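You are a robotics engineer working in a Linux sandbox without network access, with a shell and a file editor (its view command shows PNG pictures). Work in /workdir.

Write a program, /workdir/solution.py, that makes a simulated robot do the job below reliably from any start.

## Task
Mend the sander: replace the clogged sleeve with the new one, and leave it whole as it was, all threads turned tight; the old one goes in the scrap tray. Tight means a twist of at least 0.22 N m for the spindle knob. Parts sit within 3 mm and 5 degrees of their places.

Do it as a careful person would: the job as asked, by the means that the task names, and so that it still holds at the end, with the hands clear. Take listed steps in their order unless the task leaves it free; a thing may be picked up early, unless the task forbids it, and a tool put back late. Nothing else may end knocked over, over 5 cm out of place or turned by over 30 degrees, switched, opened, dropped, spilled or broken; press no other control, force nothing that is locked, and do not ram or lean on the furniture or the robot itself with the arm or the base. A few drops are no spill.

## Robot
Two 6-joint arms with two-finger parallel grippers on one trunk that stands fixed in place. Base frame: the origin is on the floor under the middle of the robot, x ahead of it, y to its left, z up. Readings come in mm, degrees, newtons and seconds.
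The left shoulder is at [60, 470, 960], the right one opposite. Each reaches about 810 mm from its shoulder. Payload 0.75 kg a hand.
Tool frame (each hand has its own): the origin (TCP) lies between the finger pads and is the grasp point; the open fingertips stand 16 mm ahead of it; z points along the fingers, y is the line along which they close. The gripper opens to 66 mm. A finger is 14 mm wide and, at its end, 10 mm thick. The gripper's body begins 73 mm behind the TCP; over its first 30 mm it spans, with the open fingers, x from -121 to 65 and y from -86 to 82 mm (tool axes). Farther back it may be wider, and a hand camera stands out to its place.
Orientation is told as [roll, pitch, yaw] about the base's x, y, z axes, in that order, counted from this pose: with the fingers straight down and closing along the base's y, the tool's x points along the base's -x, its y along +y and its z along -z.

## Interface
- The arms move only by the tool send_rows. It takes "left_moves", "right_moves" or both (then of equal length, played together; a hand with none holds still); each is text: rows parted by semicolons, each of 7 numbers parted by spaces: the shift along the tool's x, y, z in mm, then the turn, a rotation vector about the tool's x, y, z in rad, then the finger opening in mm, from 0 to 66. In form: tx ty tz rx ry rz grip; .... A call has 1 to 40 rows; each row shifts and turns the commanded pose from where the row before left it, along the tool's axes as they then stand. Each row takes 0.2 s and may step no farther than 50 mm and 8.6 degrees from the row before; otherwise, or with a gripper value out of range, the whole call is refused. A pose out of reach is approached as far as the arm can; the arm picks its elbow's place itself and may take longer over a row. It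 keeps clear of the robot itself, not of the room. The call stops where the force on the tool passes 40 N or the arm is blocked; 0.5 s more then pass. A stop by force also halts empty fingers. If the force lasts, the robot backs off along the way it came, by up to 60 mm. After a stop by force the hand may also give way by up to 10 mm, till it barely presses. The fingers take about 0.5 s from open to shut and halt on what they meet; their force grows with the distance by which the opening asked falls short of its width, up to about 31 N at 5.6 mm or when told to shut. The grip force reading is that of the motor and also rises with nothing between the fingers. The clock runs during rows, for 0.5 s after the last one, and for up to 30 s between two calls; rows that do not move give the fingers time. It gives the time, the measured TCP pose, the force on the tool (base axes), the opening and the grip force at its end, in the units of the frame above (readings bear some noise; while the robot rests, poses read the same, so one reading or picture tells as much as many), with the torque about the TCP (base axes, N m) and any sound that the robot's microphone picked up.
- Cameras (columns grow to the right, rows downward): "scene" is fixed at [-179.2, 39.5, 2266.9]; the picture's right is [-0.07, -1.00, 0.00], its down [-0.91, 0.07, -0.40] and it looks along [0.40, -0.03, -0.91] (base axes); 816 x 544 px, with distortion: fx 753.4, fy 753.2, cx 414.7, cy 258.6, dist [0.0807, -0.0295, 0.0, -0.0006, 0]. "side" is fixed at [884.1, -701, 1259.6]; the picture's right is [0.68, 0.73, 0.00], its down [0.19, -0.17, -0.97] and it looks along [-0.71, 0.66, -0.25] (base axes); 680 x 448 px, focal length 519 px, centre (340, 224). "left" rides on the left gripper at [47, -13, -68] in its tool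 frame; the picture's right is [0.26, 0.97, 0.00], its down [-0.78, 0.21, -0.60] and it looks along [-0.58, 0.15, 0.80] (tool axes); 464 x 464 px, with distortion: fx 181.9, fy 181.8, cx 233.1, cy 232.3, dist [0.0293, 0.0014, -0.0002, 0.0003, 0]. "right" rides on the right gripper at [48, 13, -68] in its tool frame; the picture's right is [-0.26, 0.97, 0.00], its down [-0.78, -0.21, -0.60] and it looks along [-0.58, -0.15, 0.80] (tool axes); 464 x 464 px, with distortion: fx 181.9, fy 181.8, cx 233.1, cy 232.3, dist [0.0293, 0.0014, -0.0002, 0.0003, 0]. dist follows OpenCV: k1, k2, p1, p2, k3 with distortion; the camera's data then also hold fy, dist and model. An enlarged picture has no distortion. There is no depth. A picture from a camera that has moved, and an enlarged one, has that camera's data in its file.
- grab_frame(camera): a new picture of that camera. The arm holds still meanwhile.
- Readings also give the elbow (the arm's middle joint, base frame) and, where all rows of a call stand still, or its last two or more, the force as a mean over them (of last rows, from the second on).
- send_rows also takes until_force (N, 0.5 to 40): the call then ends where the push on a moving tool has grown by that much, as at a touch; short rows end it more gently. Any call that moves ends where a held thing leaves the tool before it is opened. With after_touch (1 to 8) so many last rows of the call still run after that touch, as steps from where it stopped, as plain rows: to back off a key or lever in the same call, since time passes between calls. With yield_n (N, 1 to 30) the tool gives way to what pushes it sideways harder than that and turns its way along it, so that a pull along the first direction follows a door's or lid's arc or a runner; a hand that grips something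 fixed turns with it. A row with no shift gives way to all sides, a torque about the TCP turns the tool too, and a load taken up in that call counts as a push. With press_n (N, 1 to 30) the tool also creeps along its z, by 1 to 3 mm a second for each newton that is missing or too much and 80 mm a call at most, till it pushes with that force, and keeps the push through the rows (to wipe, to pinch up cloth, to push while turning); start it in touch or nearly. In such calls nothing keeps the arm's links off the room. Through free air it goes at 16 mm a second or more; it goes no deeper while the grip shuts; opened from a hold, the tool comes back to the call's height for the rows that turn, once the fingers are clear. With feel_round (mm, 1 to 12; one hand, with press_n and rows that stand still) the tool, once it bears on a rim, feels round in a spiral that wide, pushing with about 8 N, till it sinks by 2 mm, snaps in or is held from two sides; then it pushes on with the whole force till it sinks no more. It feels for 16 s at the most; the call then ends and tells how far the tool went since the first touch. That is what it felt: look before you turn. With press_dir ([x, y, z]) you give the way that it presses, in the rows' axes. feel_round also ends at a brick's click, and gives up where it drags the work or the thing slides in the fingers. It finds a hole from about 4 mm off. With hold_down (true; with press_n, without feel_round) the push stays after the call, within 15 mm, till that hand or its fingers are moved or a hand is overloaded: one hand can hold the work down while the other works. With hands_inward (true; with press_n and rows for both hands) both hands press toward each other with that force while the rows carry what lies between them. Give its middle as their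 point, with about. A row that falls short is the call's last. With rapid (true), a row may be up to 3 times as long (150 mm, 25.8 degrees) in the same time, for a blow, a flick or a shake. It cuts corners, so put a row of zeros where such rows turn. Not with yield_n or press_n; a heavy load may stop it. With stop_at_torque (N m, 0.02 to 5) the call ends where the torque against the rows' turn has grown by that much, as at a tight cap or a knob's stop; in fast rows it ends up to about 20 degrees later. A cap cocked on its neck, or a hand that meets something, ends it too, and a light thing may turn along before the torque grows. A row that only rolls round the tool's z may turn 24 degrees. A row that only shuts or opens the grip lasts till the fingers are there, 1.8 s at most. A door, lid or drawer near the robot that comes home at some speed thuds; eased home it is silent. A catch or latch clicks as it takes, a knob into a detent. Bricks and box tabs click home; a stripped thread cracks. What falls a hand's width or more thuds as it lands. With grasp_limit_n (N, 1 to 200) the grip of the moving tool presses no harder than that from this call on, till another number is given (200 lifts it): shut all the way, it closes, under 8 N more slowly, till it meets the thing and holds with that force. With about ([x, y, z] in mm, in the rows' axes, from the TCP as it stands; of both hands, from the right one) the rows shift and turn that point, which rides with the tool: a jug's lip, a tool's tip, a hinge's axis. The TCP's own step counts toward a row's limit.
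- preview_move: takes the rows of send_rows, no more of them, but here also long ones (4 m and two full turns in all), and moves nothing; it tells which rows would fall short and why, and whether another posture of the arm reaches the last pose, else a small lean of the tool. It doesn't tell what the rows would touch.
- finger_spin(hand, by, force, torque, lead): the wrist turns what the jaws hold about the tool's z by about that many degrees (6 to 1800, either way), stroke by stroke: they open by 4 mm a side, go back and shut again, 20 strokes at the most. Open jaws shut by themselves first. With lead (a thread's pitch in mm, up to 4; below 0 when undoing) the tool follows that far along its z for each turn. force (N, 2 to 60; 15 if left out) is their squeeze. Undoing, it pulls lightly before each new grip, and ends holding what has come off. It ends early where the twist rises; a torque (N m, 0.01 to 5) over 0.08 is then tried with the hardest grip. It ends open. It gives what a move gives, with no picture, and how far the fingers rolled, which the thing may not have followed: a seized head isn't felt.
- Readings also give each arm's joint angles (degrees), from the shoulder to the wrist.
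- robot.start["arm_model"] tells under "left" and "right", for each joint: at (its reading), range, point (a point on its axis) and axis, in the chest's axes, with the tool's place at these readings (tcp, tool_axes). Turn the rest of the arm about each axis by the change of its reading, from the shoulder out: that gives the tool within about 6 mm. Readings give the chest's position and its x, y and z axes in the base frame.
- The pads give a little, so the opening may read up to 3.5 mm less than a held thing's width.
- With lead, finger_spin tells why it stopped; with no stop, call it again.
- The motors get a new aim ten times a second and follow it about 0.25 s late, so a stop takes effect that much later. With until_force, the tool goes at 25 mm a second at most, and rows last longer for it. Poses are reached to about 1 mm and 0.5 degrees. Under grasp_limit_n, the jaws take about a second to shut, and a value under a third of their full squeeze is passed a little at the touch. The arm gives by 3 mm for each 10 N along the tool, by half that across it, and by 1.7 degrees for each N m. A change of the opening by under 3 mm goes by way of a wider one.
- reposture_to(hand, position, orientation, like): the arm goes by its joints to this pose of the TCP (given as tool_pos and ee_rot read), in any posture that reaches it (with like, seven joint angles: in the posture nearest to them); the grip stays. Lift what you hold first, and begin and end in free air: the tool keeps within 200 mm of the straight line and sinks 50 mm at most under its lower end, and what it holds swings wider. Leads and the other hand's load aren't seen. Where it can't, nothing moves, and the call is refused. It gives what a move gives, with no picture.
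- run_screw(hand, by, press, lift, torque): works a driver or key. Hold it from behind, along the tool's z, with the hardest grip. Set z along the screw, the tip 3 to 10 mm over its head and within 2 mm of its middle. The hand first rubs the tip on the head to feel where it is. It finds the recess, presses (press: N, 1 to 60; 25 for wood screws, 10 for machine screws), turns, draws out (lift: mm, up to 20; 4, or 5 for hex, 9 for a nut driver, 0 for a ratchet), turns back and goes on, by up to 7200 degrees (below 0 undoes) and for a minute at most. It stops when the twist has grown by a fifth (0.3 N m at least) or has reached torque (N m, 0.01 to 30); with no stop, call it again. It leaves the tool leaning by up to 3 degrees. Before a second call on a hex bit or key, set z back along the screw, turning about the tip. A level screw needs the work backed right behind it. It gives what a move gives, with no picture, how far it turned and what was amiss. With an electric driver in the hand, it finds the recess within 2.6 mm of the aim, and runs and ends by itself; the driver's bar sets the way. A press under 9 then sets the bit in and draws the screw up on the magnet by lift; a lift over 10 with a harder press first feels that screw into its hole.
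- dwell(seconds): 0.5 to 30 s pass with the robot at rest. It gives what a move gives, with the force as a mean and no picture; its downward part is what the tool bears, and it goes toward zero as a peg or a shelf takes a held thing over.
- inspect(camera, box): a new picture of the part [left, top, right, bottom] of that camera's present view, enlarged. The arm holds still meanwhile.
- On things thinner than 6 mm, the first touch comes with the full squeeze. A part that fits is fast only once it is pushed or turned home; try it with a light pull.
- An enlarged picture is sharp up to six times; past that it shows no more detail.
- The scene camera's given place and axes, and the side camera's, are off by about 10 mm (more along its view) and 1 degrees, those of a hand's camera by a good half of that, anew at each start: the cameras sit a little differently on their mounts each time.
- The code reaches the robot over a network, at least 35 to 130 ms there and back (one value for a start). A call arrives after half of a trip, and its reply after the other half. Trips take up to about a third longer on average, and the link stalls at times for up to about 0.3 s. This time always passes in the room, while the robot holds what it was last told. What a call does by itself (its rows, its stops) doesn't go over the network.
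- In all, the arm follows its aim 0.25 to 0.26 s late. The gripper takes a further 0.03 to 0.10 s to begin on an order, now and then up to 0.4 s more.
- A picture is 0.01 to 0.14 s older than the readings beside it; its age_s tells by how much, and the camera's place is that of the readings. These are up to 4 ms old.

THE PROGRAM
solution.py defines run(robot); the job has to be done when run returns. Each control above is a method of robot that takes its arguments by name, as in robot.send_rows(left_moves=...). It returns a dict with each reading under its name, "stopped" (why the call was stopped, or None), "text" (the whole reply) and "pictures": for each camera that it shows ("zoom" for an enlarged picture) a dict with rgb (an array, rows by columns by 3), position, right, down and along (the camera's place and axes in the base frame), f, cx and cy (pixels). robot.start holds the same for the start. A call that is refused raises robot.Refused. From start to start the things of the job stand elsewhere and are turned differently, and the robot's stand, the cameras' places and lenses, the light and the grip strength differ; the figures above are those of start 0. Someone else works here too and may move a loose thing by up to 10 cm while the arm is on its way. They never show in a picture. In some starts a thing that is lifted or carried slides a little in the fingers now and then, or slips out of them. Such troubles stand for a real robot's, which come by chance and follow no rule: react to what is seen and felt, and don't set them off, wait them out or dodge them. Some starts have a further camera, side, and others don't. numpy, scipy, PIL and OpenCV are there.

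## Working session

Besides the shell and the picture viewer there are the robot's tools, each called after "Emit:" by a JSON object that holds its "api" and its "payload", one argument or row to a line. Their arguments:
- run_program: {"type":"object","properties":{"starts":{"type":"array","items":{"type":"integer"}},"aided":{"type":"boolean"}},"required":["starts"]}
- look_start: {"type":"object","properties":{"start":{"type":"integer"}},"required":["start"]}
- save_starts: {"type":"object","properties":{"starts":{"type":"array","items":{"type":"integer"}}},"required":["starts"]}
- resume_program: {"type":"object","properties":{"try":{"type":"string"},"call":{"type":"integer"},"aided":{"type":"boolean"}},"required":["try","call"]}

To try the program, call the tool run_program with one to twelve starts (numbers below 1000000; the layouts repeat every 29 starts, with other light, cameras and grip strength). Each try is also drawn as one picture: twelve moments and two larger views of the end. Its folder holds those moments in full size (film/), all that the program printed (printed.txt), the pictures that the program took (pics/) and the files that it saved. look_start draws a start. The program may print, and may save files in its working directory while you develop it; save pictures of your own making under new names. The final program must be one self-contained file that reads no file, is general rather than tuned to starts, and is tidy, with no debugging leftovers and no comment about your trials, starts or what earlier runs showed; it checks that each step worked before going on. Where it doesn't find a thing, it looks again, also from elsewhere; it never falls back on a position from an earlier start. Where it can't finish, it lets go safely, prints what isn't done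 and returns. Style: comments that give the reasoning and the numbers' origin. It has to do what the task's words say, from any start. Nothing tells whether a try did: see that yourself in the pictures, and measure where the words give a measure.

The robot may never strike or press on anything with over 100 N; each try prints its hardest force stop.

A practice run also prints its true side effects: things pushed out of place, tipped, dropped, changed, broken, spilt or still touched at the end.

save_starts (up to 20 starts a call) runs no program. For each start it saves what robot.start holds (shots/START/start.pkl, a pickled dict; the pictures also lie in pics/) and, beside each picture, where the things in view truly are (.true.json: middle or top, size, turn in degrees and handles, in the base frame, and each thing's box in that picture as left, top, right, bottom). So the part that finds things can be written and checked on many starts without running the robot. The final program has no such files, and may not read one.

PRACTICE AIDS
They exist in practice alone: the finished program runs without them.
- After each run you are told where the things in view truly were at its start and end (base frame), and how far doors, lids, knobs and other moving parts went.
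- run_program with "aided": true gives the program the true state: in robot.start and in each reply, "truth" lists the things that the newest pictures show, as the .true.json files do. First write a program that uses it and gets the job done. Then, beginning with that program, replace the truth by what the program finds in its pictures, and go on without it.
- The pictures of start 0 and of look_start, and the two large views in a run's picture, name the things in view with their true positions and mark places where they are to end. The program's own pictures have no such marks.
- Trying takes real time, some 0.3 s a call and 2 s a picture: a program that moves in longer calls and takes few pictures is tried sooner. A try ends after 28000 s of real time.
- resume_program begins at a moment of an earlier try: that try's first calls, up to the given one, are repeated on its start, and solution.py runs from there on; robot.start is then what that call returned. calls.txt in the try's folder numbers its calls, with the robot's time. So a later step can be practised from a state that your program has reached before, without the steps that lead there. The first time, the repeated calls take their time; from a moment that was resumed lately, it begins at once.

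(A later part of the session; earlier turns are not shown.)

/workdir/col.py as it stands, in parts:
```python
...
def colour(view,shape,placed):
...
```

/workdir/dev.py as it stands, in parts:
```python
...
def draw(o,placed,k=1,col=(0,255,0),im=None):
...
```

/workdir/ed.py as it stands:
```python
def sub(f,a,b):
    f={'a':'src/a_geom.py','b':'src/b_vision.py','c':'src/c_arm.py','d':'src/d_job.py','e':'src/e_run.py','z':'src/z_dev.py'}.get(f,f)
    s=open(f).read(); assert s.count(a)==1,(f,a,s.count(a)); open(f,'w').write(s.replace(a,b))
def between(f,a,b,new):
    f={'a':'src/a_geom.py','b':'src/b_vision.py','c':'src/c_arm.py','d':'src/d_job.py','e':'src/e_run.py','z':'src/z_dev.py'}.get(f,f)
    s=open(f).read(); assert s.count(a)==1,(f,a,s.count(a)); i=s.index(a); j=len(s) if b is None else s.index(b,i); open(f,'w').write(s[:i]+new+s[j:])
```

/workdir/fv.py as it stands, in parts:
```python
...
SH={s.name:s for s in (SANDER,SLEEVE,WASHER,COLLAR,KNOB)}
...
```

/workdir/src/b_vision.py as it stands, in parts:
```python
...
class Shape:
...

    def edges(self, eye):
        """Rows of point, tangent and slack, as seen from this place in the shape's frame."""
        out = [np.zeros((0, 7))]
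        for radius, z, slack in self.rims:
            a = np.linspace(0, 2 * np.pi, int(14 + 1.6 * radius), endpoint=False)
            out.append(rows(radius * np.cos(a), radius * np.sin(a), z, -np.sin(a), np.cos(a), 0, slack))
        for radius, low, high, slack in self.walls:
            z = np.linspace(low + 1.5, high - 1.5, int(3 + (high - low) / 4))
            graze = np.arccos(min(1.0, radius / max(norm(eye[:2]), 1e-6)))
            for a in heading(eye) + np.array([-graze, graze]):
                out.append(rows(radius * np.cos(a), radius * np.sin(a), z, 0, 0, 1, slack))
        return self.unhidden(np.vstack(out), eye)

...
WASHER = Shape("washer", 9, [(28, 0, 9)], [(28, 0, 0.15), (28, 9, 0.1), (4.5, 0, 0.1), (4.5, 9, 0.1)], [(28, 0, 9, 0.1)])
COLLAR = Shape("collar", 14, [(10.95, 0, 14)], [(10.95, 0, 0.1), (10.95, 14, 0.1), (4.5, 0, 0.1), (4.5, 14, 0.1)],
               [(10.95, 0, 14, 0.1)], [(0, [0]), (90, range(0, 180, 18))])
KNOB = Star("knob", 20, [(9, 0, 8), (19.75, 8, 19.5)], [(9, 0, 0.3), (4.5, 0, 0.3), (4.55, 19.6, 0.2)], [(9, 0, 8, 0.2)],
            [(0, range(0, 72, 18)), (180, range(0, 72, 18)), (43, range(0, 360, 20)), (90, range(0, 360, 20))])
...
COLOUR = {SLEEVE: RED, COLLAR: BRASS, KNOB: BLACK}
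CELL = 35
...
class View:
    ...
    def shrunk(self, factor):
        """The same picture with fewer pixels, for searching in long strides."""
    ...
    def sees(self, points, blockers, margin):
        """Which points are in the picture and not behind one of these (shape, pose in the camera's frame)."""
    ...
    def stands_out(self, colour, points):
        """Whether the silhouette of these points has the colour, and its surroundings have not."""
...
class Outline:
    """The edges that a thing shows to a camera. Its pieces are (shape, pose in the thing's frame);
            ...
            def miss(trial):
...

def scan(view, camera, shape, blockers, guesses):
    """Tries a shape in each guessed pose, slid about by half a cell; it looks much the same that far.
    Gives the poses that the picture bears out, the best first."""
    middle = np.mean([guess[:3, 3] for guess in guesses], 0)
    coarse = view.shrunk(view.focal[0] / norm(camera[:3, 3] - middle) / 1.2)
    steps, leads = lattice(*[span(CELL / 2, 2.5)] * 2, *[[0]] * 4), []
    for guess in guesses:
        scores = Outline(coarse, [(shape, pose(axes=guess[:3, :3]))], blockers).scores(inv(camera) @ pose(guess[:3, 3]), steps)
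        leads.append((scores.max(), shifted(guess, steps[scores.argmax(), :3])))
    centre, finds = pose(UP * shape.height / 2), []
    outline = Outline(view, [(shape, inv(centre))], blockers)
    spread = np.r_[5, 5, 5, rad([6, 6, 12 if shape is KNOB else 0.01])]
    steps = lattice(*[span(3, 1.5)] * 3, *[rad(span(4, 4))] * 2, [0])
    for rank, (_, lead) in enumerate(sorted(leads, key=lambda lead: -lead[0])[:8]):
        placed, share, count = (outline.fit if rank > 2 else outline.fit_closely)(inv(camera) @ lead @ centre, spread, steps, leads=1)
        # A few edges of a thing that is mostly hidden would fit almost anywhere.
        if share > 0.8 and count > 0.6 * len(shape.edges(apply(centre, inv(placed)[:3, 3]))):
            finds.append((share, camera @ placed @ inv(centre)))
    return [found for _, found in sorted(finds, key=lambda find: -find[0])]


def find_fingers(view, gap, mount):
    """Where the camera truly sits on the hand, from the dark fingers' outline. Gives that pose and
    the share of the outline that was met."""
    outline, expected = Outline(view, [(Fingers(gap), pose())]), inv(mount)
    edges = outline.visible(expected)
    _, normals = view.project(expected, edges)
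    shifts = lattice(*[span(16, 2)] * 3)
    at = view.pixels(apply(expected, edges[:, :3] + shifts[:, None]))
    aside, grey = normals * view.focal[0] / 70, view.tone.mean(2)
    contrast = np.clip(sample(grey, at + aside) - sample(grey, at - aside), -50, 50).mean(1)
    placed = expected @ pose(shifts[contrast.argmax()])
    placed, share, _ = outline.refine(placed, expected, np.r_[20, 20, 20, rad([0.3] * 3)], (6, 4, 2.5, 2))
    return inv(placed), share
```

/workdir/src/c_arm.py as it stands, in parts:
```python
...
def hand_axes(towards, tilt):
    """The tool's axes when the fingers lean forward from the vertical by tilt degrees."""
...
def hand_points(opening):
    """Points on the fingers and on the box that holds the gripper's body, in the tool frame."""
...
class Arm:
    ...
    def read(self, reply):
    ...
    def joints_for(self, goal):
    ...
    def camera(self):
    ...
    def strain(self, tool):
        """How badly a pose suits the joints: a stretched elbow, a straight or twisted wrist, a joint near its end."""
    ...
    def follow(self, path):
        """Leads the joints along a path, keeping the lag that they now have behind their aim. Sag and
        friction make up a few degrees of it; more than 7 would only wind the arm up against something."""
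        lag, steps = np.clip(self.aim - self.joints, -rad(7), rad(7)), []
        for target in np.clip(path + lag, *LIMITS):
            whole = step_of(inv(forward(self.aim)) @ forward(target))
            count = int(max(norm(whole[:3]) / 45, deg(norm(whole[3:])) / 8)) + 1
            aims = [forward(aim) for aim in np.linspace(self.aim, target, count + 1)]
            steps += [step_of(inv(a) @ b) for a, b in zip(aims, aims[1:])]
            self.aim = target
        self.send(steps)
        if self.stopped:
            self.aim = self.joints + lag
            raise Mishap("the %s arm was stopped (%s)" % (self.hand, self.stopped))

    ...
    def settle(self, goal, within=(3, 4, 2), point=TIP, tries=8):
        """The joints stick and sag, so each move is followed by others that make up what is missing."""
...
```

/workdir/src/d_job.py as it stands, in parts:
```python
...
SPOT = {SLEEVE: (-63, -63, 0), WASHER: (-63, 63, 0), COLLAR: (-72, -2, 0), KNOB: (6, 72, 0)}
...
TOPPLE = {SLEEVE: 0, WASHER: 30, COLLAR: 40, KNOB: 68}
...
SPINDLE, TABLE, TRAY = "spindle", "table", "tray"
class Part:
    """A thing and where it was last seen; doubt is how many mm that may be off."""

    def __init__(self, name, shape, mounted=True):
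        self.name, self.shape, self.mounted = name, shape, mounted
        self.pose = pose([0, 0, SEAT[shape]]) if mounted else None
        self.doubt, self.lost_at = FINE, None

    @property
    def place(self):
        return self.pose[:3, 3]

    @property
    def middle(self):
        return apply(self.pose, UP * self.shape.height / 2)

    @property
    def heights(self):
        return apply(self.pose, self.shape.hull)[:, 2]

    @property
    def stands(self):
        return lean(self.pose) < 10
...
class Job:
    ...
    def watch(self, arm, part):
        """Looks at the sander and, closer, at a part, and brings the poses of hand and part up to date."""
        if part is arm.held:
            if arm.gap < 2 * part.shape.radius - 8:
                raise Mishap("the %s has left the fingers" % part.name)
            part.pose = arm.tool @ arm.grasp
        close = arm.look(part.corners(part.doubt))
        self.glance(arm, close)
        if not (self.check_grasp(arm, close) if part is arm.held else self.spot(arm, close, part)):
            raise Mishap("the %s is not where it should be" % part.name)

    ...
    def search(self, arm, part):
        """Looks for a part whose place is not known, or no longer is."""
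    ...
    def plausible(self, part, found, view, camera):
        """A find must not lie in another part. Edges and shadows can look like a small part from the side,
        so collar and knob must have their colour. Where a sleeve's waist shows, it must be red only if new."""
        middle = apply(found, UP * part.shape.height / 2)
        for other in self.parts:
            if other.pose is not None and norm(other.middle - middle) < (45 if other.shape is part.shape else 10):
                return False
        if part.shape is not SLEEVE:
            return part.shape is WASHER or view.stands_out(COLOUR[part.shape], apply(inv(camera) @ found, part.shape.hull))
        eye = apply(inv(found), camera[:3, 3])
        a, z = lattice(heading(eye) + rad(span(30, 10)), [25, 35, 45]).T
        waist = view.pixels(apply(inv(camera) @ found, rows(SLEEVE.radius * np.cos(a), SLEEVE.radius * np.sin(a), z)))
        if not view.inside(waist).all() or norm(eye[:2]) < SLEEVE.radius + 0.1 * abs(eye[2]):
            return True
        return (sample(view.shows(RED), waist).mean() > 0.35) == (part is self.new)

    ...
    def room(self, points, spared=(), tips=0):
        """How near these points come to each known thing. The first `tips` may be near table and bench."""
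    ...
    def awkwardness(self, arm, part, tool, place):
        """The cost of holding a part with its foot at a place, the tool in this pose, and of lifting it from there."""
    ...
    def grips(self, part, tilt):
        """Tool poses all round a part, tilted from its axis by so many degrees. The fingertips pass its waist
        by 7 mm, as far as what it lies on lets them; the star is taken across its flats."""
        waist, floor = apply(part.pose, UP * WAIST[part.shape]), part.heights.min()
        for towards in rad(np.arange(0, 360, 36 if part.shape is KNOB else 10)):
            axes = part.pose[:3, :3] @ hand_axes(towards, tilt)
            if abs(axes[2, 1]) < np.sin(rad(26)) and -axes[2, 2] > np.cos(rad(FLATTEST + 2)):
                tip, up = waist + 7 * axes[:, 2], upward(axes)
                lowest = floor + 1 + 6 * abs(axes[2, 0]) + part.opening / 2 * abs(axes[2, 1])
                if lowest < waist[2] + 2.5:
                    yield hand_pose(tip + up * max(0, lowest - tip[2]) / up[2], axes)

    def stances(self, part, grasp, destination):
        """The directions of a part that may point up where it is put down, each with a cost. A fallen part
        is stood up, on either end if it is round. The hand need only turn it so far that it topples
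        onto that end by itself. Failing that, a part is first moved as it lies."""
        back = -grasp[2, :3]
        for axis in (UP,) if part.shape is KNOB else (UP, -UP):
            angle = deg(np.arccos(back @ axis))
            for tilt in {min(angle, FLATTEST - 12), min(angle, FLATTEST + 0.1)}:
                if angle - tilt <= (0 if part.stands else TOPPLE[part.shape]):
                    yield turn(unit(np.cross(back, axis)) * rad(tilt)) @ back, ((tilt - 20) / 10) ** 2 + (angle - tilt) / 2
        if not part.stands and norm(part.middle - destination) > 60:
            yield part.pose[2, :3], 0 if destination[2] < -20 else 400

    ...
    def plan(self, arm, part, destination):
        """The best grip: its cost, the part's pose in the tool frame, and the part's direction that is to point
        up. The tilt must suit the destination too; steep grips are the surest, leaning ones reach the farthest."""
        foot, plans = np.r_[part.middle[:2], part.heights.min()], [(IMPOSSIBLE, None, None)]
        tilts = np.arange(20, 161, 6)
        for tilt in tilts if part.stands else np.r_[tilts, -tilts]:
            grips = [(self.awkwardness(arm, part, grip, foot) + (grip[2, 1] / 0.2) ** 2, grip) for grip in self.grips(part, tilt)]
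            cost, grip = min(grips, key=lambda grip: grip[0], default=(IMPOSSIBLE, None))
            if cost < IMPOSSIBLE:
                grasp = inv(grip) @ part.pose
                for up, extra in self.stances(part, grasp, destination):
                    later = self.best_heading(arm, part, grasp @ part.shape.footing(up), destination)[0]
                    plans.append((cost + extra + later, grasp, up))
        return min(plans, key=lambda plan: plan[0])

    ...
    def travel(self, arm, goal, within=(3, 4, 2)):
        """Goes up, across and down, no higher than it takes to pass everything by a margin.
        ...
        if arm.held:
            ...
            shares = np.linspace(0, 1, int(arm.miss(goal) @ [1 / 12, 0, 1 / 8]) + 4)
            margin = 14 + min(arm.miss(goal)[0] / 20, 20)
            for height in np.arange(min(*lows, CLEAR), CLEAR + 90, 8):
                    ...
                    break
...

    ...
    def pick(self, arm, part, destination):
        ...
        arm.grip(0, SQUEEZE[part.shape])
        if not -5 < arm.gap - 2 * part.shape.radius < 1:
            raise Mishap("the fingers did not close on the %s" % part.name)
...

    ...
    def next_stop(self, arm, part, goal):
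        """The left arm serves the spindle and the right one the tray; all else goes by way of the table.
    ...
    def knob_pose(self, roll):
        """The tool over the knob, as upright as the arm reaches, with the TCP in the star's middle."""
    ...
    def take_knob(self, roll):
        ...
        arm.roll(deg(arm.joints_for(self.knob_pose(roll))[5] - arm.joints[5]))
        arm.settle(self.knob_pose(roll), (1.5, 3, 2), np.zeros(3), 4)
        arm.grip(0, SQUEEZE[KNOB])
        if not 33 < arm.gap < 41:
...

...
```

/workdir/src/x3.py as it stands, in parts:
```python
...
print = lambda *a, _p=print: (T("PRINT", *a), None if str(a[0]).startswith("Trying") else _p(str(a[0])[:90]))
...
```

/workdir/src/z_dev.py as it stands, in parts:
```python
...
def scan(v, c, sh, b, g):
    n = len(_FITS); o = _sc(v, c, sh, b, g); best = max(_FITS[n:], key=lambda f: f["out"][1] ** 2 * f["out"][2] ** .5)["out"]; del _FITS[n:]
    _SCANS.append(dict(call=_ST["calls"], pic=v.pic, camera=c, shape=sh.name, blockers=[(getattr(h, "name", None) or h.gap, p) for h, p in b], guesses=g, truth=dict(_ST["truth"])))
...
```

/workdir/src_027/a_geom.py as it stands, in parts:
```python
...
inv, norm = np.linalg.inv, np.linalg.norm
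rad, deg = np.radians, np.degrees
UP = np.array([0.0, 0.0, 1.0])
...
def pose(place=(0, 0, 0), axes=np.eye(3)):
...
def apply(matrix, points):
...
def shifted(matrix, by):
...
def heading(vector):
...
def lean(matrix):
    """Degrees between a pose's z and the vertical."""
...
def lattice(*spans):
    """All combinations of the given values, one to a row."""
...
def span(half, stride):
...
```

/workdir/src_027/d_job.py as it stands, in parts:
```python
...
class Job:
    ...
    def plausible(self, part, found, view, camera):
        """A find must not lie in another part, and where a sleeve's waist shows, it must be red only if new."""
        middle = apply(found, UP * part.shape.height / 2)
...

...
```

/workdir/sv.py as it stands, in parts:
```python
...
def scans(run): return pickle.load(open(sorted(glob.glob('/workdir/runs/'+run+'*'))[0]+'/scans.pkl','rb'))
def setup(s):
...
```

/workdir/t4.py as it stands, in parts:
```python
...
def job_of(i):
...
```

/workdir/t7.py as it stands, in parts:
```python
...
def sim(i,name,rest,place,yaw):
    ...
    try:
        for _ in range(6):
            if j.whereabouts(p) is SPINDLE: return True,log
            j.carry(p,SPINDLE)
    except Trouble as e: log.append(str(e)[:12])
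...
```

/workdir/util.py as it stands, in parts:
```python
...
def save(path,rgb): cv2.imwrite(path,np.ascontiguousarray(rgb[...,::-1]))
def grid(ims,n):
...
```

```bash
cd /workdir && grep "^ *[0-9.]* #" runs/028_start102/trace.txt | awk '$1>672 && $1<790' | grep -v " move " | cut -c1-175 | sed 's/  */ /g' | head -62
```

```text
672.4 #653 rise n=3 tip[2.0,-3.7,147.1] gap 55.0/0 F[-4,2,-3] tw-0.01 q[-52,15,61,1,77,0]
672.4 #655 sight True 0.92/233 d[0.4,0.1,-0.5][-0.0,-0.0,-0.1] patch[0.1,-0.1,0.2]
672.4 #655 spot True 0.98/94 d[-0.3,-0.5,-0.0][0.1,-0.2,-0.1] knob [-0.4,-0.2,107.4] y42 l0.2 TRUE[0,-0,107] y43 t0
674.8 #656 settle True n=1 [2.1,1.8,0.5] tip[1.6,-1.3,151.2] gap 55.0/0 F[-5,3,-3] tw0.04 q[-52,24,44,2,94,0]
674.8 #656 settle True n=0 [2.1,1.8,0.5] tip[1.6,-1.3,151.2] gap 55.0/0 F[-5,3,-3] tw0.04 q[-52,24,44,2,94,0]
676.2 #657 grip tip[1.5,-1.7,150.4] gap 55.7/0 F[-4,3,-3] tw0.01 q[-52,24,43,2,95,-0]
676.2 #659 sight True 0.94/234 d[-0.5,-0.7,-0.3][-0.2,0.0,0.0] patch[0.1,-0.0,0.6]
676.2 #659 spot True 0.96/95 d[-0.1,-0.1,-0.1][0.1,-0.2,-0.0] knob [-0.5,-0.3,107.3] y42 l0.3 TRUE[0,-0,107] y43 t0
678.0 #660 settle True n=1 [0.8,1.5,0.3] tip[0.8,0.1,126.8] gap 55.7/0 F[-6,2,-3] tw-0.03 q[-52,28,40,2,99,-0]
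678.0 #662 sight True 0.92/230 d[0.3,0.2,0.5][-0.1,-0.1,-0.1] patch[-0.1,-0.4,0.2]
678.0 #662 spot True 0.98/95 d[-0.2,-0.1,0.2][0.0,-0.0,-0.0] knob [-0.7,-0.3,107.5] y42 l0.0 TRUE[0,-0,107] y43 t0
686.5 #670 settle False n=8 [5.1,5.8,1.9] tip[2.0,-1.9,109.2] gap 55.7/0 F[6,-4,2] tw0.03 q[-52,38,26,1,110,-1]
686.5 #672 sight True 0.93/204 d[0.1,-0.5,0.3][0.0,-0.1,0.1] patch[-0.1,-0.0,-0.1]
686.5 #672 spot True 0.97/95 d[-0.0,0.0,-0.0][0.2,-0.2,0.0] knob [-0.6,-0.3,107.5] y42 l0.3 TRUE[0,-0,107] y43 t0
692.6 #677 settle False n=4 [2.4,4.4,1.1] tip[4.3,-5.3,108.1] gap 55.7/0 F[6,-4,3] tw-0.03 q[-52,38,27,1,111,-144]
694.2 #678 grip tip[3.2,-5.9,109.5] gap 36.3/33 F[5,-3,2] tw0.04 q[-53,38,27,2,111,-144]
699.7 #680 MOVED spindle sander [7,2,0] -4.0
699.7 #680 stroke tip[11.7,6.0,109.4] gap 36.0/33 F[0,2,-9] tw-0.02 q[-52,36,29,2,108,135]
700.7 #681 grip tip[8.3,-1.3,110.9] gap 54.5/0 F[-3,2,-3] tw0.02 q[-52,36,29,2,108,136]
700.7 #683 sight True 0.84/171 d[6.0,6.6,-0.9][0.6,0.2,-2.2] patch[-0.0,0.0,-0.0]
700.7 #683 spot True 0.94/96 d[0.4,-0.0,0.3][0.1,0.2,3.4] knob [-0.9,-0.4,106.8] y54 l0.2 TRUE[0,0,107] y55 t0
708.4 #688 settle False n=4 [4.3,7.8,1.9] tip[7.9,-3.8,111.0] gap 54.5/0 F[1,-0,0] tw0.00 q[-52,38,26,2,110,-152]
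709.9 #689 grip tip[5.3,-8.1,109.0] gap 36.1/33 F[-3,1,-0] tw-0.04 q[-52,38,26,2,110,-152]
714.6 #691 MOVED spindle sander [20,1,1] -13.0
714.6 #691 stroke tip[25.0,13.5,109.5] gap 36.5/33 F[17,-4,5] tw-0.08 q[-50,37,29,2,105,128]
715.6 #692 grip tip[15.2,-2.2,109.5] gap 53.7/0 F[5,-1,2] tw-0.01 q[-52,37,29,2,106,128]
715.6 #694 sight True 0.65/100 d[18.6,9.8,1.2][-0.2,-0.6,-4.4] patch[0.0,-0.0,0.0]
715.6 #694 spot True 0.95/79 d[-1.0,1.0,-0.1][-0.3,0.4,7.0] knob [0.5,-0.6,105.7] y69 l0.5 TRUE[0,0,106] y7 t0
722.2 #697 settle True n=2 [1.2,0.3,0.5] tip[3.2,-2.8,101.8] gap 53.9/0 F[-6,1,-3] tw0.02 q[-50,38,28,2,107,-125]
723.8 #698 grip tip[3.0,-3.3,101.3] gap 37.9/33 F[1,-0,4] tw0.04 q[-50,38,28,2,107,-125]
728.1 #699 stroke tip[5.4,-1.2,98.2] gap 36.6/29 F[-1,0,1] tw-0.05 q[-50,39,28,2,107,155]
729.1 #700 grip tip[5.4,-1.6,98.7] gap 53.5/0 F[-3,2,-1] tw0.01 q[-50,39,28,2,107,155]
729.1 #702 sight True 0.91/179 d[-0.1,-0.0,0.4][0.1,0.1,-8.4] patch[0.4,0.1,0.2]
729.1 #702 spot True 0.96/101 d[0.3,-0.1,0.1][0.1,0.1,8.4] knob [0.3,-0.6,104.8] y14 l0.2 TRUE[0,0,105] y15 t0
733.5 #703 settle True n=0 [0.5,2.2,1.0] tip[3.7,-3.7,99.0] gap 53.5/0 F[-3,1,-2] tw-0.02 q[-50,39,27,2,107,-132]
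735.1 #704 grip tip[4.1,-2.8,100.8] gap 36.8/33 F[-3,0,0] tw-0.06 q[-50,38,28,2,107,-132]
739.3 #705 stroke tip[4.6,0.3,99.9] gap 36.5/32 F[-4,1,0] tw-0.04 q[-50,38,28,2,107,147]
740.3 #706 grip tip[6.5,0.5,96.1] gap 54.3/0 F[5,-1,3] tw-0.01 q[-50,38,28,2,106,147]
740.3 #708 sight True 0.90/180 d[-0.0,0.3,-0.2][0.0,-0.1,0.1] patch[0.6,-0.2,0.1]
740.3 #708 spot True 0.96/100 d[-0.2,0.1,0.2][-0.3,-0.2,-1.2] knob [0.5,-0.5,104.1] y22 l0.3 TRUE[0,0,104] y23 t0
744.6 #709 settle True n=0 [0.8,2.5,0.7] tip[3.5,-3.6,103.0] gap 54.3/0 F[-4,0,-2] tw-0.04 q[-50,39,27,2,108,-140]
746.2 #710 grip tip[4.3,-2.8,102.6] gap 36.4/34 F[5,-1,9] tw-0.04 q[-50,39,27,2,108,-140]
750.4 #711 stroke tip[4.7,0.3,99.9] gap 36.4/33 F[-3,1,-0] tw-0.06 q[-50,38,28,2,107,139]
751.4 #712 grip tip[4.5,0.3,102.1] gap 53.5/0 F[-6,1,-3] tw-0.03 q[-50,39,27,2,108,140]
751.4 #714 sight True 0.91/183 d[-0.2,-0.2,-0.4][-0.0,0.1,-0.0] patch[0.5,-0.1,0.4]
751.4 #714 spot True 0.94/96 d[-0.3,0.1,-0.2][-0.4,-0.2,-1.2] knob [0.6,-0.5,102.9] y29 l0.4 TRUE[0,0,103] y30 t0
755.2 #715 settle True n=0 [0.8,0.7,0.5] tip[4.9,-3.0,100.0] gap 53.5/0 F[1,0,0] tw0.05 q[-50,39,27,2,107,-147]
756.8 #716 grip tip[5.4,-3.4,99.0] gap 36.8/33 F[6,-1,6] tw-0.04 q[-50,38,28,2,107,-148]
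761.0 #717 stroke tip[5.7,1.0,98.0] gap 36.5/33 F[1,-2,0] tw-0.03 q[-50,39,28,2,107,132]
762.0 #718 grip tip[5.8,0.9,98.0] gap 53.5/0 F[3,0,2] tw0.01 q[-50,39,28,2,107,132]
762.0 #720 sight True 0.91/187 d[0.3,-0.4,0.3][0.1,-0.0,-0.1] patch[-0.0,0.3,-0.0]
762.0 #720 spot True 0.94/95 d[-0.0,0.1,0.1][-0.2,-0.2,-1.3] knob [0.6,-0.5,102.1] y37 l0.3 TRUE[0,0,102] y37 t0
766.3 #721 settle True n=0 [0.2,2.6,0.5] tip[4.6,-2.5,101.1] gap 53.5/0 F[-1,1,-1] tw-0.01 q[-50,39,27,2,107,-154]
767.8 #722 grip tip[5.0,-1.6,99.2] gap 36.2/33 F[-4,-0,0] tw-0.05 q[-50,39,27,2,107,-155]
773.0 #723 stroke tip[3.9,0.7,97.7] gap 36.5/32 F[-6,0,-2] tw-0.04 q[-50,39,27,2,108,125]
773.8 #724 grip tip[4.5,1.3,98.9] gap 53.4/0 F[2,-1,1] tw-0.02 q[-50,39,26,2,108,125]
773.8 #726 sight True 0.92/190 d[-0.4,-0.4,0.6][-0.1,0.1,-0.0] patch[0.3,0.4,-0.6]
773.8 #726 spot True 0.95/96 d[-0.0,0.1,0.0][-0.2,-0.2,-1.1] knob [0.6,-0.5,101.1] y44 l0.2 TRUE[0,0,101] y45 t0
780.7 #731 settle False n=4 [3.6,3.0,1.2] tip[7.2,-3.7,100.5] gap 53.4/0 F[7,-0,2] tw-0.03 q[-50,38,28,2,106,-127]
782.2 #732 grip tip[5.3,-4.5,100.5] gap 36.5/33 F[-0,-0,-0] tw-0.06 q[-50,38,29,2,106,-126]
```

```bash
cd /workdir && grep "^ *[0-9.]* #" runs/028_start102/trace.txt | awk '$1>686 && $1<687' | grep " move " | sed 's/  */ /g' | cut -c12-175; grep -c "settle False" runs/028*/trace.txt; for d in runs/028*; do echo $d $(grep "stroke" $d/trace.txt | tail -1 | grep -o "q\[.*"); done
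```

```text
move #660 n2 want[-52.3,28.3,41.0,1.4,98.8,-0.5] aim[-52.0,23.9,45.5,0.9,96.0,-0.4] q[-52.3,28.4,40.5,1.6,99.0,-0.3] F[-6,2,-3]
move #663 n3 want[-52.2,37.7,28.0,1.4,110.8,-0.5] aim[-51.9,33.2,33.0,0.6,107.8,-0.5] q[-52.2,40.6,22.3,1.3,113.6,-0.4] F[4,-2,2]
move #664 n2 want[-52.2,37.7,28.0,1.4,110.8,-0.5] aim[-51.9,30.7,35.0,0.7,105.0,-0.6] q[-52.1,38.0,26.7,1.3,109.3,-0.4] F[4,-2,1]
move #665 n1 want[-52.2,37.7,28.0,1.4,110.8,-0.5] aim[-52.0,30.7,35.0,0.8,106.5,-0.6] q[-52.1,38.0,26.3,1.3,111.0,-0.4] F[4,-3,2]
move #666 n1 want[-52.2,37.7,28.0,1.4,110.8,-0.5] aim[-52.1,30.7,35.0,0.8,106.3,-0.7] q[-52.1,38.0,25.9,1.3,111.5,-0.4] F[-3,2,-1]
move #667 n1 want[-52.2,37.7,28.0,1.4,110.8,-0.5] aim[-52.3,30.7,35.0,0.9,105.6,-0.7] q[-52.2,38.1,24.7,1.5,111.7,-0.4] F[-2,2,-1]
move #668 n1 want[-52.2,37.7,28.0,1.4,110.8,-0.5] aim[-52.3,30.7,35.0,0.8,104.7,-0.8] q[-52.2,38.0,25.3,1.4,110.3,-0.5] F[4,-1,3]
move #669 n1 want[-52.2,37.7,28.0,1.4,110.8,-0.5] aim[-52.3,30.7,35.0,0.7,105.2,-0.8] q[-52.2,38.0,26.0,1.4,110.4,-0.6] F[-2,2,-2]
move #670 n1 want[-52.2,37.7,28.0,1.4,110.8,-0.5] aim[-52.3,30.7,35.0,0.7,105.6,-0.6] q[-52.3,37.9,26.5,1.4,110.2,-0.6] F[6,-4,2]
runs/028_start101/trace.txt:0
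runs/028_start102/trace.txt:5
runs/028_start103/trace.txt:3
runs/028_start104/trace.txt:0
runs/028_start105/trace.txt:2
runs/028_start106/trace.txt:0
runs/028_start49/trace.txt:3
runs/028_start52/trace.txt:2
runs/028_start55/trace.txt:2
runs/028_start56/trace.txt:2
runs/028_start101 q[-46,34,35,1,112,-125]
runs/028_start102 q[-50,40,25,2,108,-10]
runs/028_start103 q[-45,26,50,2,102,99]
runs/028_start104 q[-43,30,41,-4,109,-126]
runs/028_start105 q[-55,24,52,-0,102,103]
runs/028_start106 q[-46,22,54,0,104,-148]
runs/028_start49 q[-52,29,45,-2,104,99]
runs/028_start52 q[-43,29,45,-2,110,97]
runs/028_start55 q[-50,24,53,-0,101,97]
runs/028_start56 q[-39,21,58,-6,102,115]
```

```bash
cd /workdir && python - <<'E'
import glob,re,numpy as np
np.set_printoptions(precision=1,suppress=True)
for d in sorted(glob.glob('runs/02[578]*')):
    L=[]
    for l in open(d+'/trace.txt'):
        m=re.search(r'aim\[(.*?)\] q\[(.*?)\] F\[(.*?)\]',l)
        if m:
            a,q,F=[np.array(x.split(','),float) for x in m.groups()];L.append(np.r_[a-q,np.linalg.norm(F)])
    if L: L=np.array(L);print(d[5:],len(L),L.min(0)[:6],L.max(0),'INJ' if 'INJECT' in open(d+'/trace.txt').read() else '')
E
grep "scan " runs/028_start55/trace.txt | awk '$1>560' | sed -n '1,3p;8,12p;35,37p' | sed 's/  */ /g'
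```

```text
025_start12 18 [ 0.  -0.9  0.4 -0.6 -2.5 -0.6] [ 0.3  0.   2.3 -0.2 -0.8 -0.1  4.7] 
025_start14 9 [ 0.  -2.6  1.5 -0.9 -2.  -0.7] [ 0.5 -0.9  2.7 -0.1 -1.2 -0.1  6.4] 
025_start16 9 [ 0.  -1.7  0.5 -0.8 -1.3 -0.7] [ 0.4 -0.9  1.4 -0.1 -1.  -0.1  4.6] 
025_start17 27 [-0.9 -1.6  0.3 -0.1 -1.8 -1.4] [ 0.2  0.4  2.2  0.7 -0.8  0.   6.2] 
025_start18 9 [-0.2 -1.6  0.9 -0.7 -1.7 -0.6] [ 0.2 -0.7  1.7 -0.4 -1.1 -0.2  4.4] 
025_start19 18 [-0.4 -0.9 -0.8 -0.3 -1.2 -0.8] [ 0.2  0.1  1.2  0.3  0.2 -0.3  4.1] 
025_start21 27 [-0.6 -1.3 -0.2 -0.2 -2.1 -1.1] [ 0.3  0.4  1.8  1.  -0.1  0.2  4.6] 
025_start22 27 [-0.5 -2.6 -0.2 -0.6 -2.6 -0.9] [0.4 0.1 3.3 0.9 0.1 0.2 7.3] 
025_start4 27 [-0.8 -1.5  0.6  0.2 -1.9 -1.2] [ 0.3  0.3  1.7  0.8 -0.1 -0.4  4.7] 
025_start6 27 [-0.7 -2.2 -0.7  0.1 -1.9 -1.3] [ 0.   1.   2.9  0.9  0.1 -0.5  6.4] 
027_start11 36 [-0.4 -2.5 -1.1 -0.3 -1.5 -1.1] [0.2 0.4 1.4 1.1 0.3 0.4 7.3] INJ
027_start20 54 [-0.2 -3.3  0.7 -1.5 -2.5 -1.4] [ 1.  -0.1  3.1  0.4 -0.6  1.1  5.1] INJ
027_start23 54 [ -0.7  -1.7 -20.2  -0.8  -1.6  -1.9] [1.4 8.9 1.9 2.5 9.1 7.9 7.5] INJ
027_start24 45 [-0.1 -2.8  0.7 -1.2 -2.4 -1. ] [ 0.9  0.4  4.7 -0.2  0.1  0.5  7.5] INJ
027_start25 45 [-0.3 -1.6 -0.5 -0.2 -1.7 -1. ] [0.5 0.4 1.7 0.8 0.3 0.3 6. ] INJ
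027_start26 27 [-0.4 -2.4 -0.7 -0.9 -2.4 -1.6] [ 0.6 -0.9  2.9  0.2  0.9  0.3  9.4] INJ
027_start27 72 [-9.9 -1.8 -6.7 -1.  -1.5 -7.6] [0.6 7.3 1.6 7.7 4.1 2.3 8.7] INJ
027_start28 18 [-0.3 -2.  -0.4 -0.5 -1.5 -1. ] [ 0.4  0.3  1.7  0.2 -0.2 -0.2  5.8] INJ
028_start101 9 [-0.4 -2.3  0.1  0.8 -0.7 -0.5] [-0.2 -0.4  0.9  1.3 -0.4  0.1  7.3] INJ
028_start102 45 [-0.3 -7.4  0.4 -1.4 -6.1 -0.8] [ 0.5 -0.3 10.7  0.  -0.2  1.   8.8] INJ
028_start103 63 [-0.3 -2.9 -0.5 -1.1 -2.2 -1.7] [ 1.  -0.1  2.5  1.2 -0.4  0.7  6.4] INJ
028_start104 27 [-0.7 -1.8 -0.2 -0.3 -1.6 -1.3] [0.5 0.2 1.7 1.  0.1 0.8 5.4] INJ
028_start105 45 [-0.3 -2.  -0.3 -1.3 -1.6 -1.3] [ 0.6  0.   1.9  0.1 -0.1  0.4  4.1] INJ
028_start106 27 [-0.4 -0.9 -0.7  0.  -1.6 -0.6] [0.1 0.4 1.8 0.9 0.5 0.4 4.9] INJ
028_start49 27 [-0.1 -2.1 -0.2 -0.8 -2.3 -0.9] [ 0.5 -0.2  1.8 -0.3 -0.1  0.2  8.4] INJ
028_start52 36 [-0.3 -2.6  1.  -1.9 -3.6 -0.7] [ 0.6  0.   5.2 -0.2 -1.5  1.9  6.6] INJ
028_start55 54 [-0.2 -1.4 -2.6 -1.1 -2.2 -1. ] [ 0.7  1.7  1.5 -0.1  0.3  0.2  7. ] INJ
028_start56 18 [-0.5 -1.7  0.6 -0.6 -2.1 -0.9] [ 0.  -0.2  2.2  0.3 -1.   0.   4.6] INJ
590.0 #564 scan 9 [0,0,100] 0.19/15 [-13,15,97] l3 0
590.0 #566 scan 132 [-83,1,-10] 0.72/57 [-77,-2,10] l1 0
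590.0 #567 scan 143 [-77,-101,-32] 0.95/21 [-79,-122,-69] l99 0
603.9 #575 scan 9 [0,0,100] 0.31/25 [15,-10,110] l0 0
603.9 #577 scan 99 [21,-485,-68] 0.67/58 [71,-474,-67] l102 0
603.9 #578 scan 99 [46,-498,-68] 0.67/58 [70,-475,-67] l102 0
603.9 #579 scan 132 [-83,1,-10] 0.98/52 [-23,-22,11] l90 1
603.9 #580 scan 99 [-179,1,-68] 0.63/12 [-174,-12,-69] l86 0
603.9 #603 scan 99 [136,211,-68] 0.10/8 [116,255,-68] l88 0
649.1 #607 scan 9 [0,0,100] 0.38/9 [4,-7,99] l0 0
649.1 #609 scan 132 [-76,-21,-10] 1.00/52 [-90,25,-67] l93 4
```

```bash
cd /workdir && grep "scan " runs/028_start104/trace.txt | awk '$1>450 && $1<535' | sed 's/  */ /g' | awk '{print}' | sed -n '2,3p;10,13p'; grep "scan " runs/028_start49/trace.txt | awk '$1>500' | sed 's/  */ /g' | sed -n '2,3p;10,17p';  cat > col2.py <<'E'
from sv import *
ims=[]
for a in sys.argv[1:]:
    r,c=a.split(':');s=[f for f in scans(r) if f['call']==int(c)][-1];v,b=setup(s);sh=SH[s['shape']]
    k=400/v.size[0];im=cv2.resize(v.rgb.astype(np.uint8),None,fx=k,fy=k)
    for o in scan(v,s['camera'],sh,b,s['guesses']): draw(Outline(v,[(sh,pose())],b),inv(s['camera'])@o,k,im=im)
    ims.append(im)
save('v/f.png',grid(ims,3))
E
python col2.py 028_start55:566 028_start55:579 028_start55:609 028_start101:379 028_start101:496 028_start52:287
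```

```text
505.6 #518 scan 132 [-39,-79,-10] 0.94/31 [-49,-48,7] l0 0
505.6 #519 scan 99 [0,4,10] 0.97/31 [-49,-48,7] l1 0
517.4 #528 scan 9 [0,0,100] 0.00/0 [-20,-20,90] l6 0
517.4 #530 scan 132 [-62,-22,-10] 0.00/0 [-109,-81,4] l6 0
517.4 #531 scan 99 [0,4,10] 0.00/0 [-56,-56,4] l6 0
517.4 #532 scan 132 [-105,4,-29] 0.00/0 [-161,-56,-74] l6 0
549.9 #498 scan 132 [-25,65,-10] 0.37/23 [-4,34,11] l82 0
549.9 #499 scan 99 [-16,3,10] 0.42/34 [-1,35,11] l89 0
549.9 #506 scan 132 [87,105,-42] 0.77/44 [36,122,-67] l103 0
564.6 #509 scan 9 [0,0,100] 0.19/15 [-7,-15,121] l6 0
564.6 #511 scan 99 [177,-148,-68] 0.57/52 [208,-135,-67] l100 0
564.6 #512 scan 99 [237,-346,-68] 0.80/72 [253,-382,-69] l91 0
564.6 #513 scan 99 [-16,3,10] 0.96/52 [1,24,11] l90 0
564.6 #514 scan 132 [-112,3,-49] 0.28/23 [-174,20,-66] l86 0
564.6 #515 scan 132 [-16,-102,-29] 0.72/64 [31,-101,11] l90 0
564.6 #516 scan 132 [-16,108,-29] 0.97/78 [-41,59,9] l1 1
```

View /workdir/v/f.png

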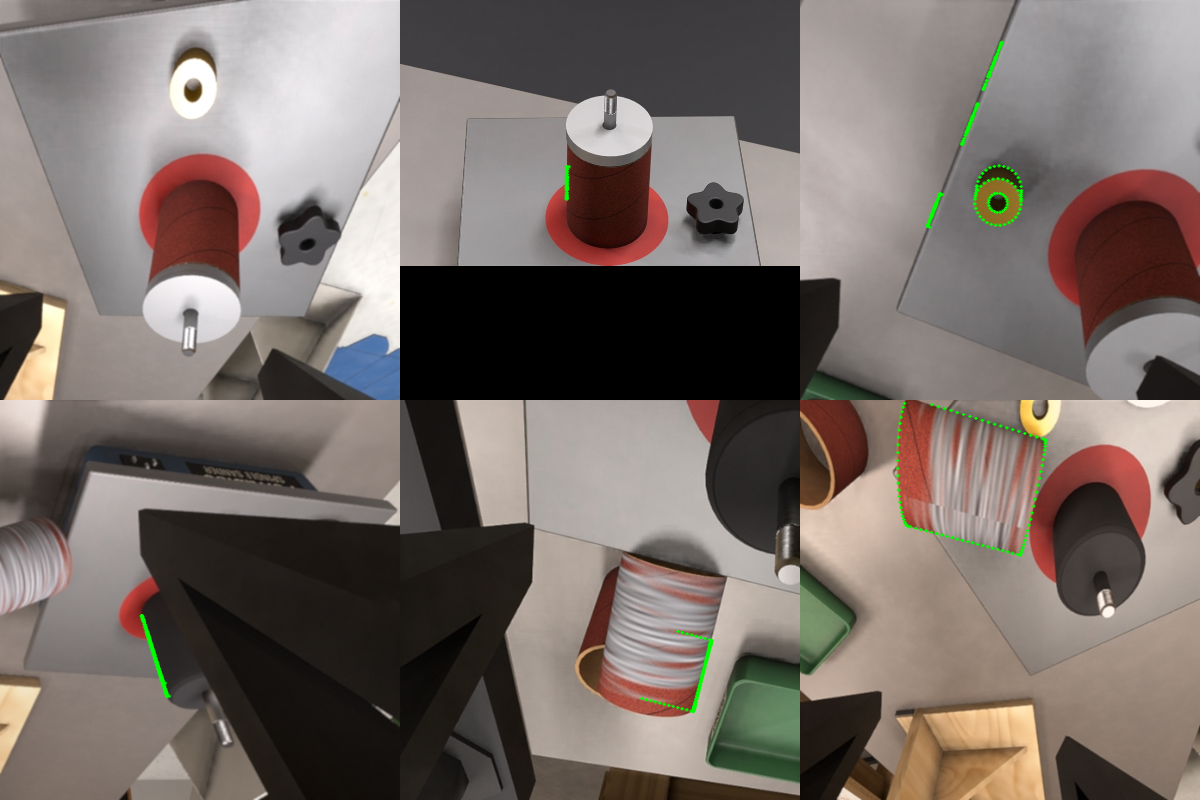

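```bash
cd /workdir && python - <<'E'
from ed import *
between('b','def scan(view','def find_fingers','''def scan(view, camera, shape, blockers, guesses):
    """Tries a shape in each guessed pose, slid about by half a cell; it looks much the same that far.
    Gives the poses that the picture bears out, the best first."""
    def in_sight(at):  # the few edges of a thing that is mostly hidden would fit almost anywhere
        return view.sees(apply(inv(camera) @ at, shape.hull), blockers, -0.1).mean() > 0.6

    middle = np.mean([guess[:3, 3] for guess in guesses], 0)
    coarse = view.shrunk(view.focal[0] / norm(camera[:3, 3] - middle) / 1.2)
    steps, leads = lattice(*[span(CELL / 2, 2.5)] * 2, *[[0]] * 4), []
    for guess in guesses:
        scores = Outline(coarse, [(shape, pose(axes=guess[:3, :3]))], blockers).scores(inv(camera) @ pose(guess[:3, 3]), steps)
        leads.append((scores.max(), shifted(guess, steps[scores.argmax(), :3])))
    leads = [lead for _, lead in sorted(leads, key=lambda lead: -lead[0]) if in_sight(lead)]
    centre, finds = pose(UP * shape.height / 2), []
    outline = Outline(view, [(shape, inv(centre))], blockers)
    spread = np.r_[5, 5, 5, rad([6, 6, 12 if shape is KNOB else 0.01])]
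    steps = lattice(*[span(3, 1.5)] * 3, *[rad(span(4, 4))] * 2, [0])
    for rank, lead in enumerate(leads[:8]):
        placed, share, _ = (outline.fit if rank > 2 else outline.fit_closely)(inv(camera) @ lead @ centre, spread, steps, leads=1)
        placed = placed @ inv(centre)
        if shape in (COLLAR, KNOB):  # from the side, shadows and gaps look like these, but for their colour
            sure = share > 0.68 and view.stands_out(COLOUR[shape], apply(placed, shape.hull))
        else:
            sure = share > 0.8
        if sure and in_sight(camera @ placed):
            finds.append((share, camera @ placed))
    return [found for _, found in sorted(finds, key=lambda find: -find[0])]


''')
sub('d','''"""A find must not lie in another part. Edges and shadows can look like a small part from the side,
        so collar and knob must have their colour. Where a sleeve's waist shows, it must be red only if new."""''','''"""A find must not lie in another part, and where a sleeve's waist shows, it must be red only if new."""''')
sub('d','''            return part.shape is WASHER or view.stands_out(COLOUR[part.shape], apply(inv(camera) @ found, part.shape.hull))
''','''            return True
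''')
sub('z','''best = max(_FITS[n:], key=lambda f: f["out"][1] ** 2 * f["out"][2] ** .5)["out"]''','''best = max([f["out"] for f in _FITS[n:]] + [(pose(), 0, 0)], key=lambda f: f[1] ** 2 * f[2] ** .5)''')
# face grip
sub('d','''as far as what it lies on lets them; the star is taken across its flats."""''','''as far as what it lies on lets them. The star is taken across its flats; a collar that has
        rolled up against something can also be taken by its faces."""''')
sub('d','''        for towards in rad(np.arange(0, 360, 36 if part.shape is KNOB else 10)):
            axes = part.pose[:3, :3] @ hand_axes(towards, tilt)
''','''        ways = [part.pose[:3, :3] @ hand_axes(towards, tilt) for towards in rad(np.arange(0, 360, 36 if part.shape is KNOB else 10))]
        if part.shape is COLLAR and lean(part.pose) > 80:
            ways += [hand_axes(heading(part.pose[:3, 2]) + rad(aside), tilt) for aside in (-90, 90)]
        for axes in ways:
''')
sub('d','''                if angle - tilt <= (0 if part.stands else TOPPLE[part.shape]):
''','''                if abs(grasp[1, 2]) < 0.5 and angle - tilt <= (0 if part.stands else TOPPLE[part.shape]):
''')
sub('d','''        if not part.stands and norm(part.middle - destination) > 60:
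''','''        if not part.stands:
''')
sub('d','''            grips = [(self.awkwardness(arm, part, grip, foot) + (grip[2, 1] / 0.2) ** 2, grip) for grip in self.grips(part, tilt)]
''','''            grips = [(self.awkwardness(arm, part, grip, foot) + (grip[2, 1] / 0.2) ** 2 + 200 * abs(grip[:3, 1] @ part.pose[:3, 2]), grip)
                     for grip in self.grips(part, tilt)]
''')
sub('c','''    @property
    def shoulder(self):''','''    @property
    def holds(self):
        """Whether the fingers stand as far apart as the held part is wide, less 8 mm for the pads' give and a skew."""
        return self.gap > self.held.shape.width(self.grasp) - 8

    @property
    def shoulder(self):''')
sub('b','''    def edges(self, eye):
        """Rows of point''','''    def width(self, grasp):
        """Its extent between the fingers, at this pose in the tool frame."""
        return np.ptp(apply(grasp, self.hull)[:, 1])

    def edges(self, eye):
        """Rows of point''')
sub('d','''            if arm.gap < 2 * part.shape.radius - 8:
                raise''','''            if not arm.holds:
                raise''')
sub('d','''            if arm.gap < 2 * part.shape.radius - 8:
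                arm.held =''','''            if not arm.holds:
                arm.held =''')
sub('d','''if not -5 < arm.gap - 2 * part.shape.radius < 1:''','''if not -5 < arm.gap - part.shape.width(grasp) < 1.5:''')
sub('d','min(arm.miss(goal)[0] / 20, 20)','min(arm.miss(goal)[0] / 15, 26)')
sub('d','''        arm.settle(self.knob_pose(roll), (1.5, 3, 2), np.zeros(3), 4)
''','''        for across in (1.5, 2.5):  # a grip off the middle would drag the sander round with each stroke
            arm.settle(self.knob_pose(roll), (across, 3, 2), np.zeros(3), 4)
''')
sub('c','''        """Leads the joints along a path, keeping the lag that they now have behind their aim. Sag and
        friction make up a few degrees of it; more than 7 would only wind the arm up against something."""
''','''        """Leads the joints along a path, keeping the lag that they now have behind their aim. In free air,
        sag and friction make up to 3.5 degrees of it; any more is an error in the aim, which is only reckoned
        from the rows sent. Under load, more than 7 degrees would only wind the arm up against something."""
        if norm(self.force) < 12:
            self.aim = self.joints + np.clip(self.aim - self.joints, -rad(3.5), rad(3.5))
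''')
E
cat > t8.py <<'E'
from t4 import *
from sv import scans,setup,SH
for r,c,i in (('028_start104',594,104%29),('028_start106',182,106%29)):
    s=[f for f in scans(r) if f['call']==c][-1];v,b=setup(s);o=scan(v,s['camera'],COLLAR,b,s['guesses'])[0]
    j=job_of(i);j.knob.pose=pose(SPOT[KNOB]);j.knob.mounted=j.collar.mounted=False;j.collar.pose=o
    print(r,o[:3,3],o[:3,2])
    for arm in (j.left,j.right):
        cst,g,up=j.plan(arm,j.collar,j.next_stop(arm,j.collar,TABLE));print(arm.hand,cst,None if g is None else (deg(arm.joints_for(o@inv(g))),g[1,2],up))
for a in '028_start55:566 028_start55:579 028_start55:609 028_start101:379 028_start101:496 028_start52:287 028_start104:518 028_start55:344 028_start56:220 028_start105:524 028_start103:554'.split():
    r,c=a.split(':');s=[f for f in scans(r) if f['call']==int(c)][-1];v,b=setup(s);print(a,[o[:3,3].round().tolist() for o in scan(v,s['camera'],SH[s['shape']],b,s['guesses'])][:3])
E
python t8.py
```

```text
028_start104 [  8.18 -30.42  10.16] [-0.28 -0.96 -0.01]
left 1000 None
right 1000 None
028_start106 [-50.14  -9.81   9.46] [ 0.98 -0.21  0.01]
left 1000 None
right 1000 None
028_start55:566 []
028_start55:579 []
028_start55:609 [[-77.0, -2.0, -1.0]]
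028_start101:379 []
028_start101:496 [[9.0, -195.0, -48.0], [8.0, -179.0, -51.0], [8.0, -176.0, -52.0]]
028_start52:287 [[-41.0, -25.0, 24.0]]
028_start104:518 []
028_start55:344 [[-3.0, -3.0, 70.0], [-3.0, -3.0, 70.0]]
028_start56:220 [[-0.0, -0.0, -1.0], [-0.0, -0.0, -1.0], [2.0, 0.0, -2.0]]
028_start105:524 [[0.0, 0.0, 86.0], [0.0, 0.0, 86.0], [0.0, 0.0, 86.0]]
028_start103:554 [[168.0, -66.0, -82.0]]
```

```bash
cd /workdir && cat > t8.py <<'E'
from t4 import *
from sv import scans,setup,SH
for r,c,i in (('028_start104',594,104%29),('028_start106',182,106%29)):
    s=[f for f in scans(r) if f['call']==c][-1];v,b=setup(s);o=scan(v,s['camera'],COLLAR,b,s['guesses'])[0]
    j=job_of(i);j.knob.pose=pose(SPOT[KNOB]);j.knob.mounted=j.collar.mounted=False;p=j.collar;p.pose=o
    print(r,o[:3,3],o[:3,2],p.heights.min(),j.left.shoulder)
    for arm in (j.left,j.right):
        R=[]
        for tilt in np.r_[20:161:12,-160:-19:12]:
            for g in j.grips(p,tilt):
                pts=apply(g,hand_points(p.opening));room=j.room(pts,[p],32);R.append((room.min(),tilt,arm.strain(g),arm.strain(shifted(g,50*UP)),deg(arm.joints_for(g)),room))
        for x in sorted(R,key=lambda x:-x[0])[:3]+sorted([x for x in R if max(x[2:4])<1000],key=lambda x:-x[0])[:2]: print(arm.hand,'%.1f %d %.0f %.0f'%x[:4],x[4].round(),x[5].round())
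E
python t8.py
```

```text
028_start104 [  8.18 -30.42  10.16] [-0.28 -0.96 -0.01] -0.9388724662839412 [-359.9   334.64   -6.  ]
left 0.0 20 1000 1000 [-44.  59.  11. -11. 128. 148.] [ 15.  93.   0.   0.   0.  58. 166.  86.]
left 0.0 20 1 1 [-52.  22.  76.  12.  65. -37.] [ 15.  93.   0.   0.   0.  50. 152.  87.]
left 0.0 32 1000 1000 [-60.  68.  11.  56. 141.  92.] [ 0.  4.  0.  0.  0. 77. 55.  3.]
left 0.0 20 1 1 [-52.  22.  76.  12.  65. -37.] [ 15.  93.   0.   0.   0.  50. 152.  87.]
left 0.0 32 1 1 [-55.  16.  88.  24.  51. -48.] [ 13.  91.   0.   0.   0.  47. 148.  87.]
right 0.0 20 1000 1000 [  52.   61.   11.   20.  113. -103.] [ 15.  93.   0.   0.   0.  58. 166.  86.]
right 0.0 20 1000 1000 [ 63.  60.  11. -20. 104.  76.] [ 15.  93.   0.   0.   0.  50. 152.  87.]
right 0.0 32 10 11 [ 48.  34.  75.  65.  34. 123.] [ 0.  4.  0.  0.  0. 77. 55.  3.]
right 0.0 32 10 11 [ 48.  34.  75.  65.  34. 123.] [ 0.  4.  0.  0.  0. 77. 55.  3.]
right 0.0 32 10 10 [ 50.  32.  78.  60.  28. 119.] [ 1. 13.  0.  0.  0. 77. 55.  3.]
028_start106 [-50.14  -9.81   9.46] [ 0.98 -0.21  0.01] -1.4922059076328598 [-422.37  188.5    -6.  ]
left 2.8 -100 11 13 [-61.  13.  90.  23.  77. 150.] [ 10.  88.   4.   3.   3.  48. 145. 208.]
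left 2.8 -100 19 19 [-51.   8.  96.   3.  67. 162.] [ 16.  94.   3.   3.   3.  44. 165. 246.]
left 2.8 -100 1000 1000 [-46.   6.  98.  -8.  64. 170.] [ 12.  90.   3.   3.   3.  37. 178. 267.]
left 2.8 -100 11 13 [-61.  13.  90.  23.  77. 150.] [ 10.  88.   4.   3.   3.  48. 145. 208.]
left 2.8 -100 19 19 [-51.   8.  96.   3.  67. 162.] [ 16.  94.   3.   3.   3.  44. 165. 246.]
right 2.8 -100 1000 1000 [ 71.  60.  11. -15.  92. -76.] [ 10.  88.   4.   3.   3.  48. 145. 208.]
right 2.8 -100 1000 1000 [ 69.  61.  11. -11. 110. -80.] [ 16.  94.   3.   3.   3.  44. 165. 246.]
right 2.8 -100 1000 1000 [ 68.  62.  11.  -9. 119. -82.] [ 12.  90.   3.   3.   3.  37. 178. 267.]
right 0.0 44 0 0 [ 68.  39.  57. -13.  42.  19.] [  9.  87.   0.   0.   0.  62.  91. 173.]
right 0.0 56 4 1 [ 69.  34.  72. -31.  22.  37.] [  6.  82.   0.   0.   0.  62.  87. 156.]
```

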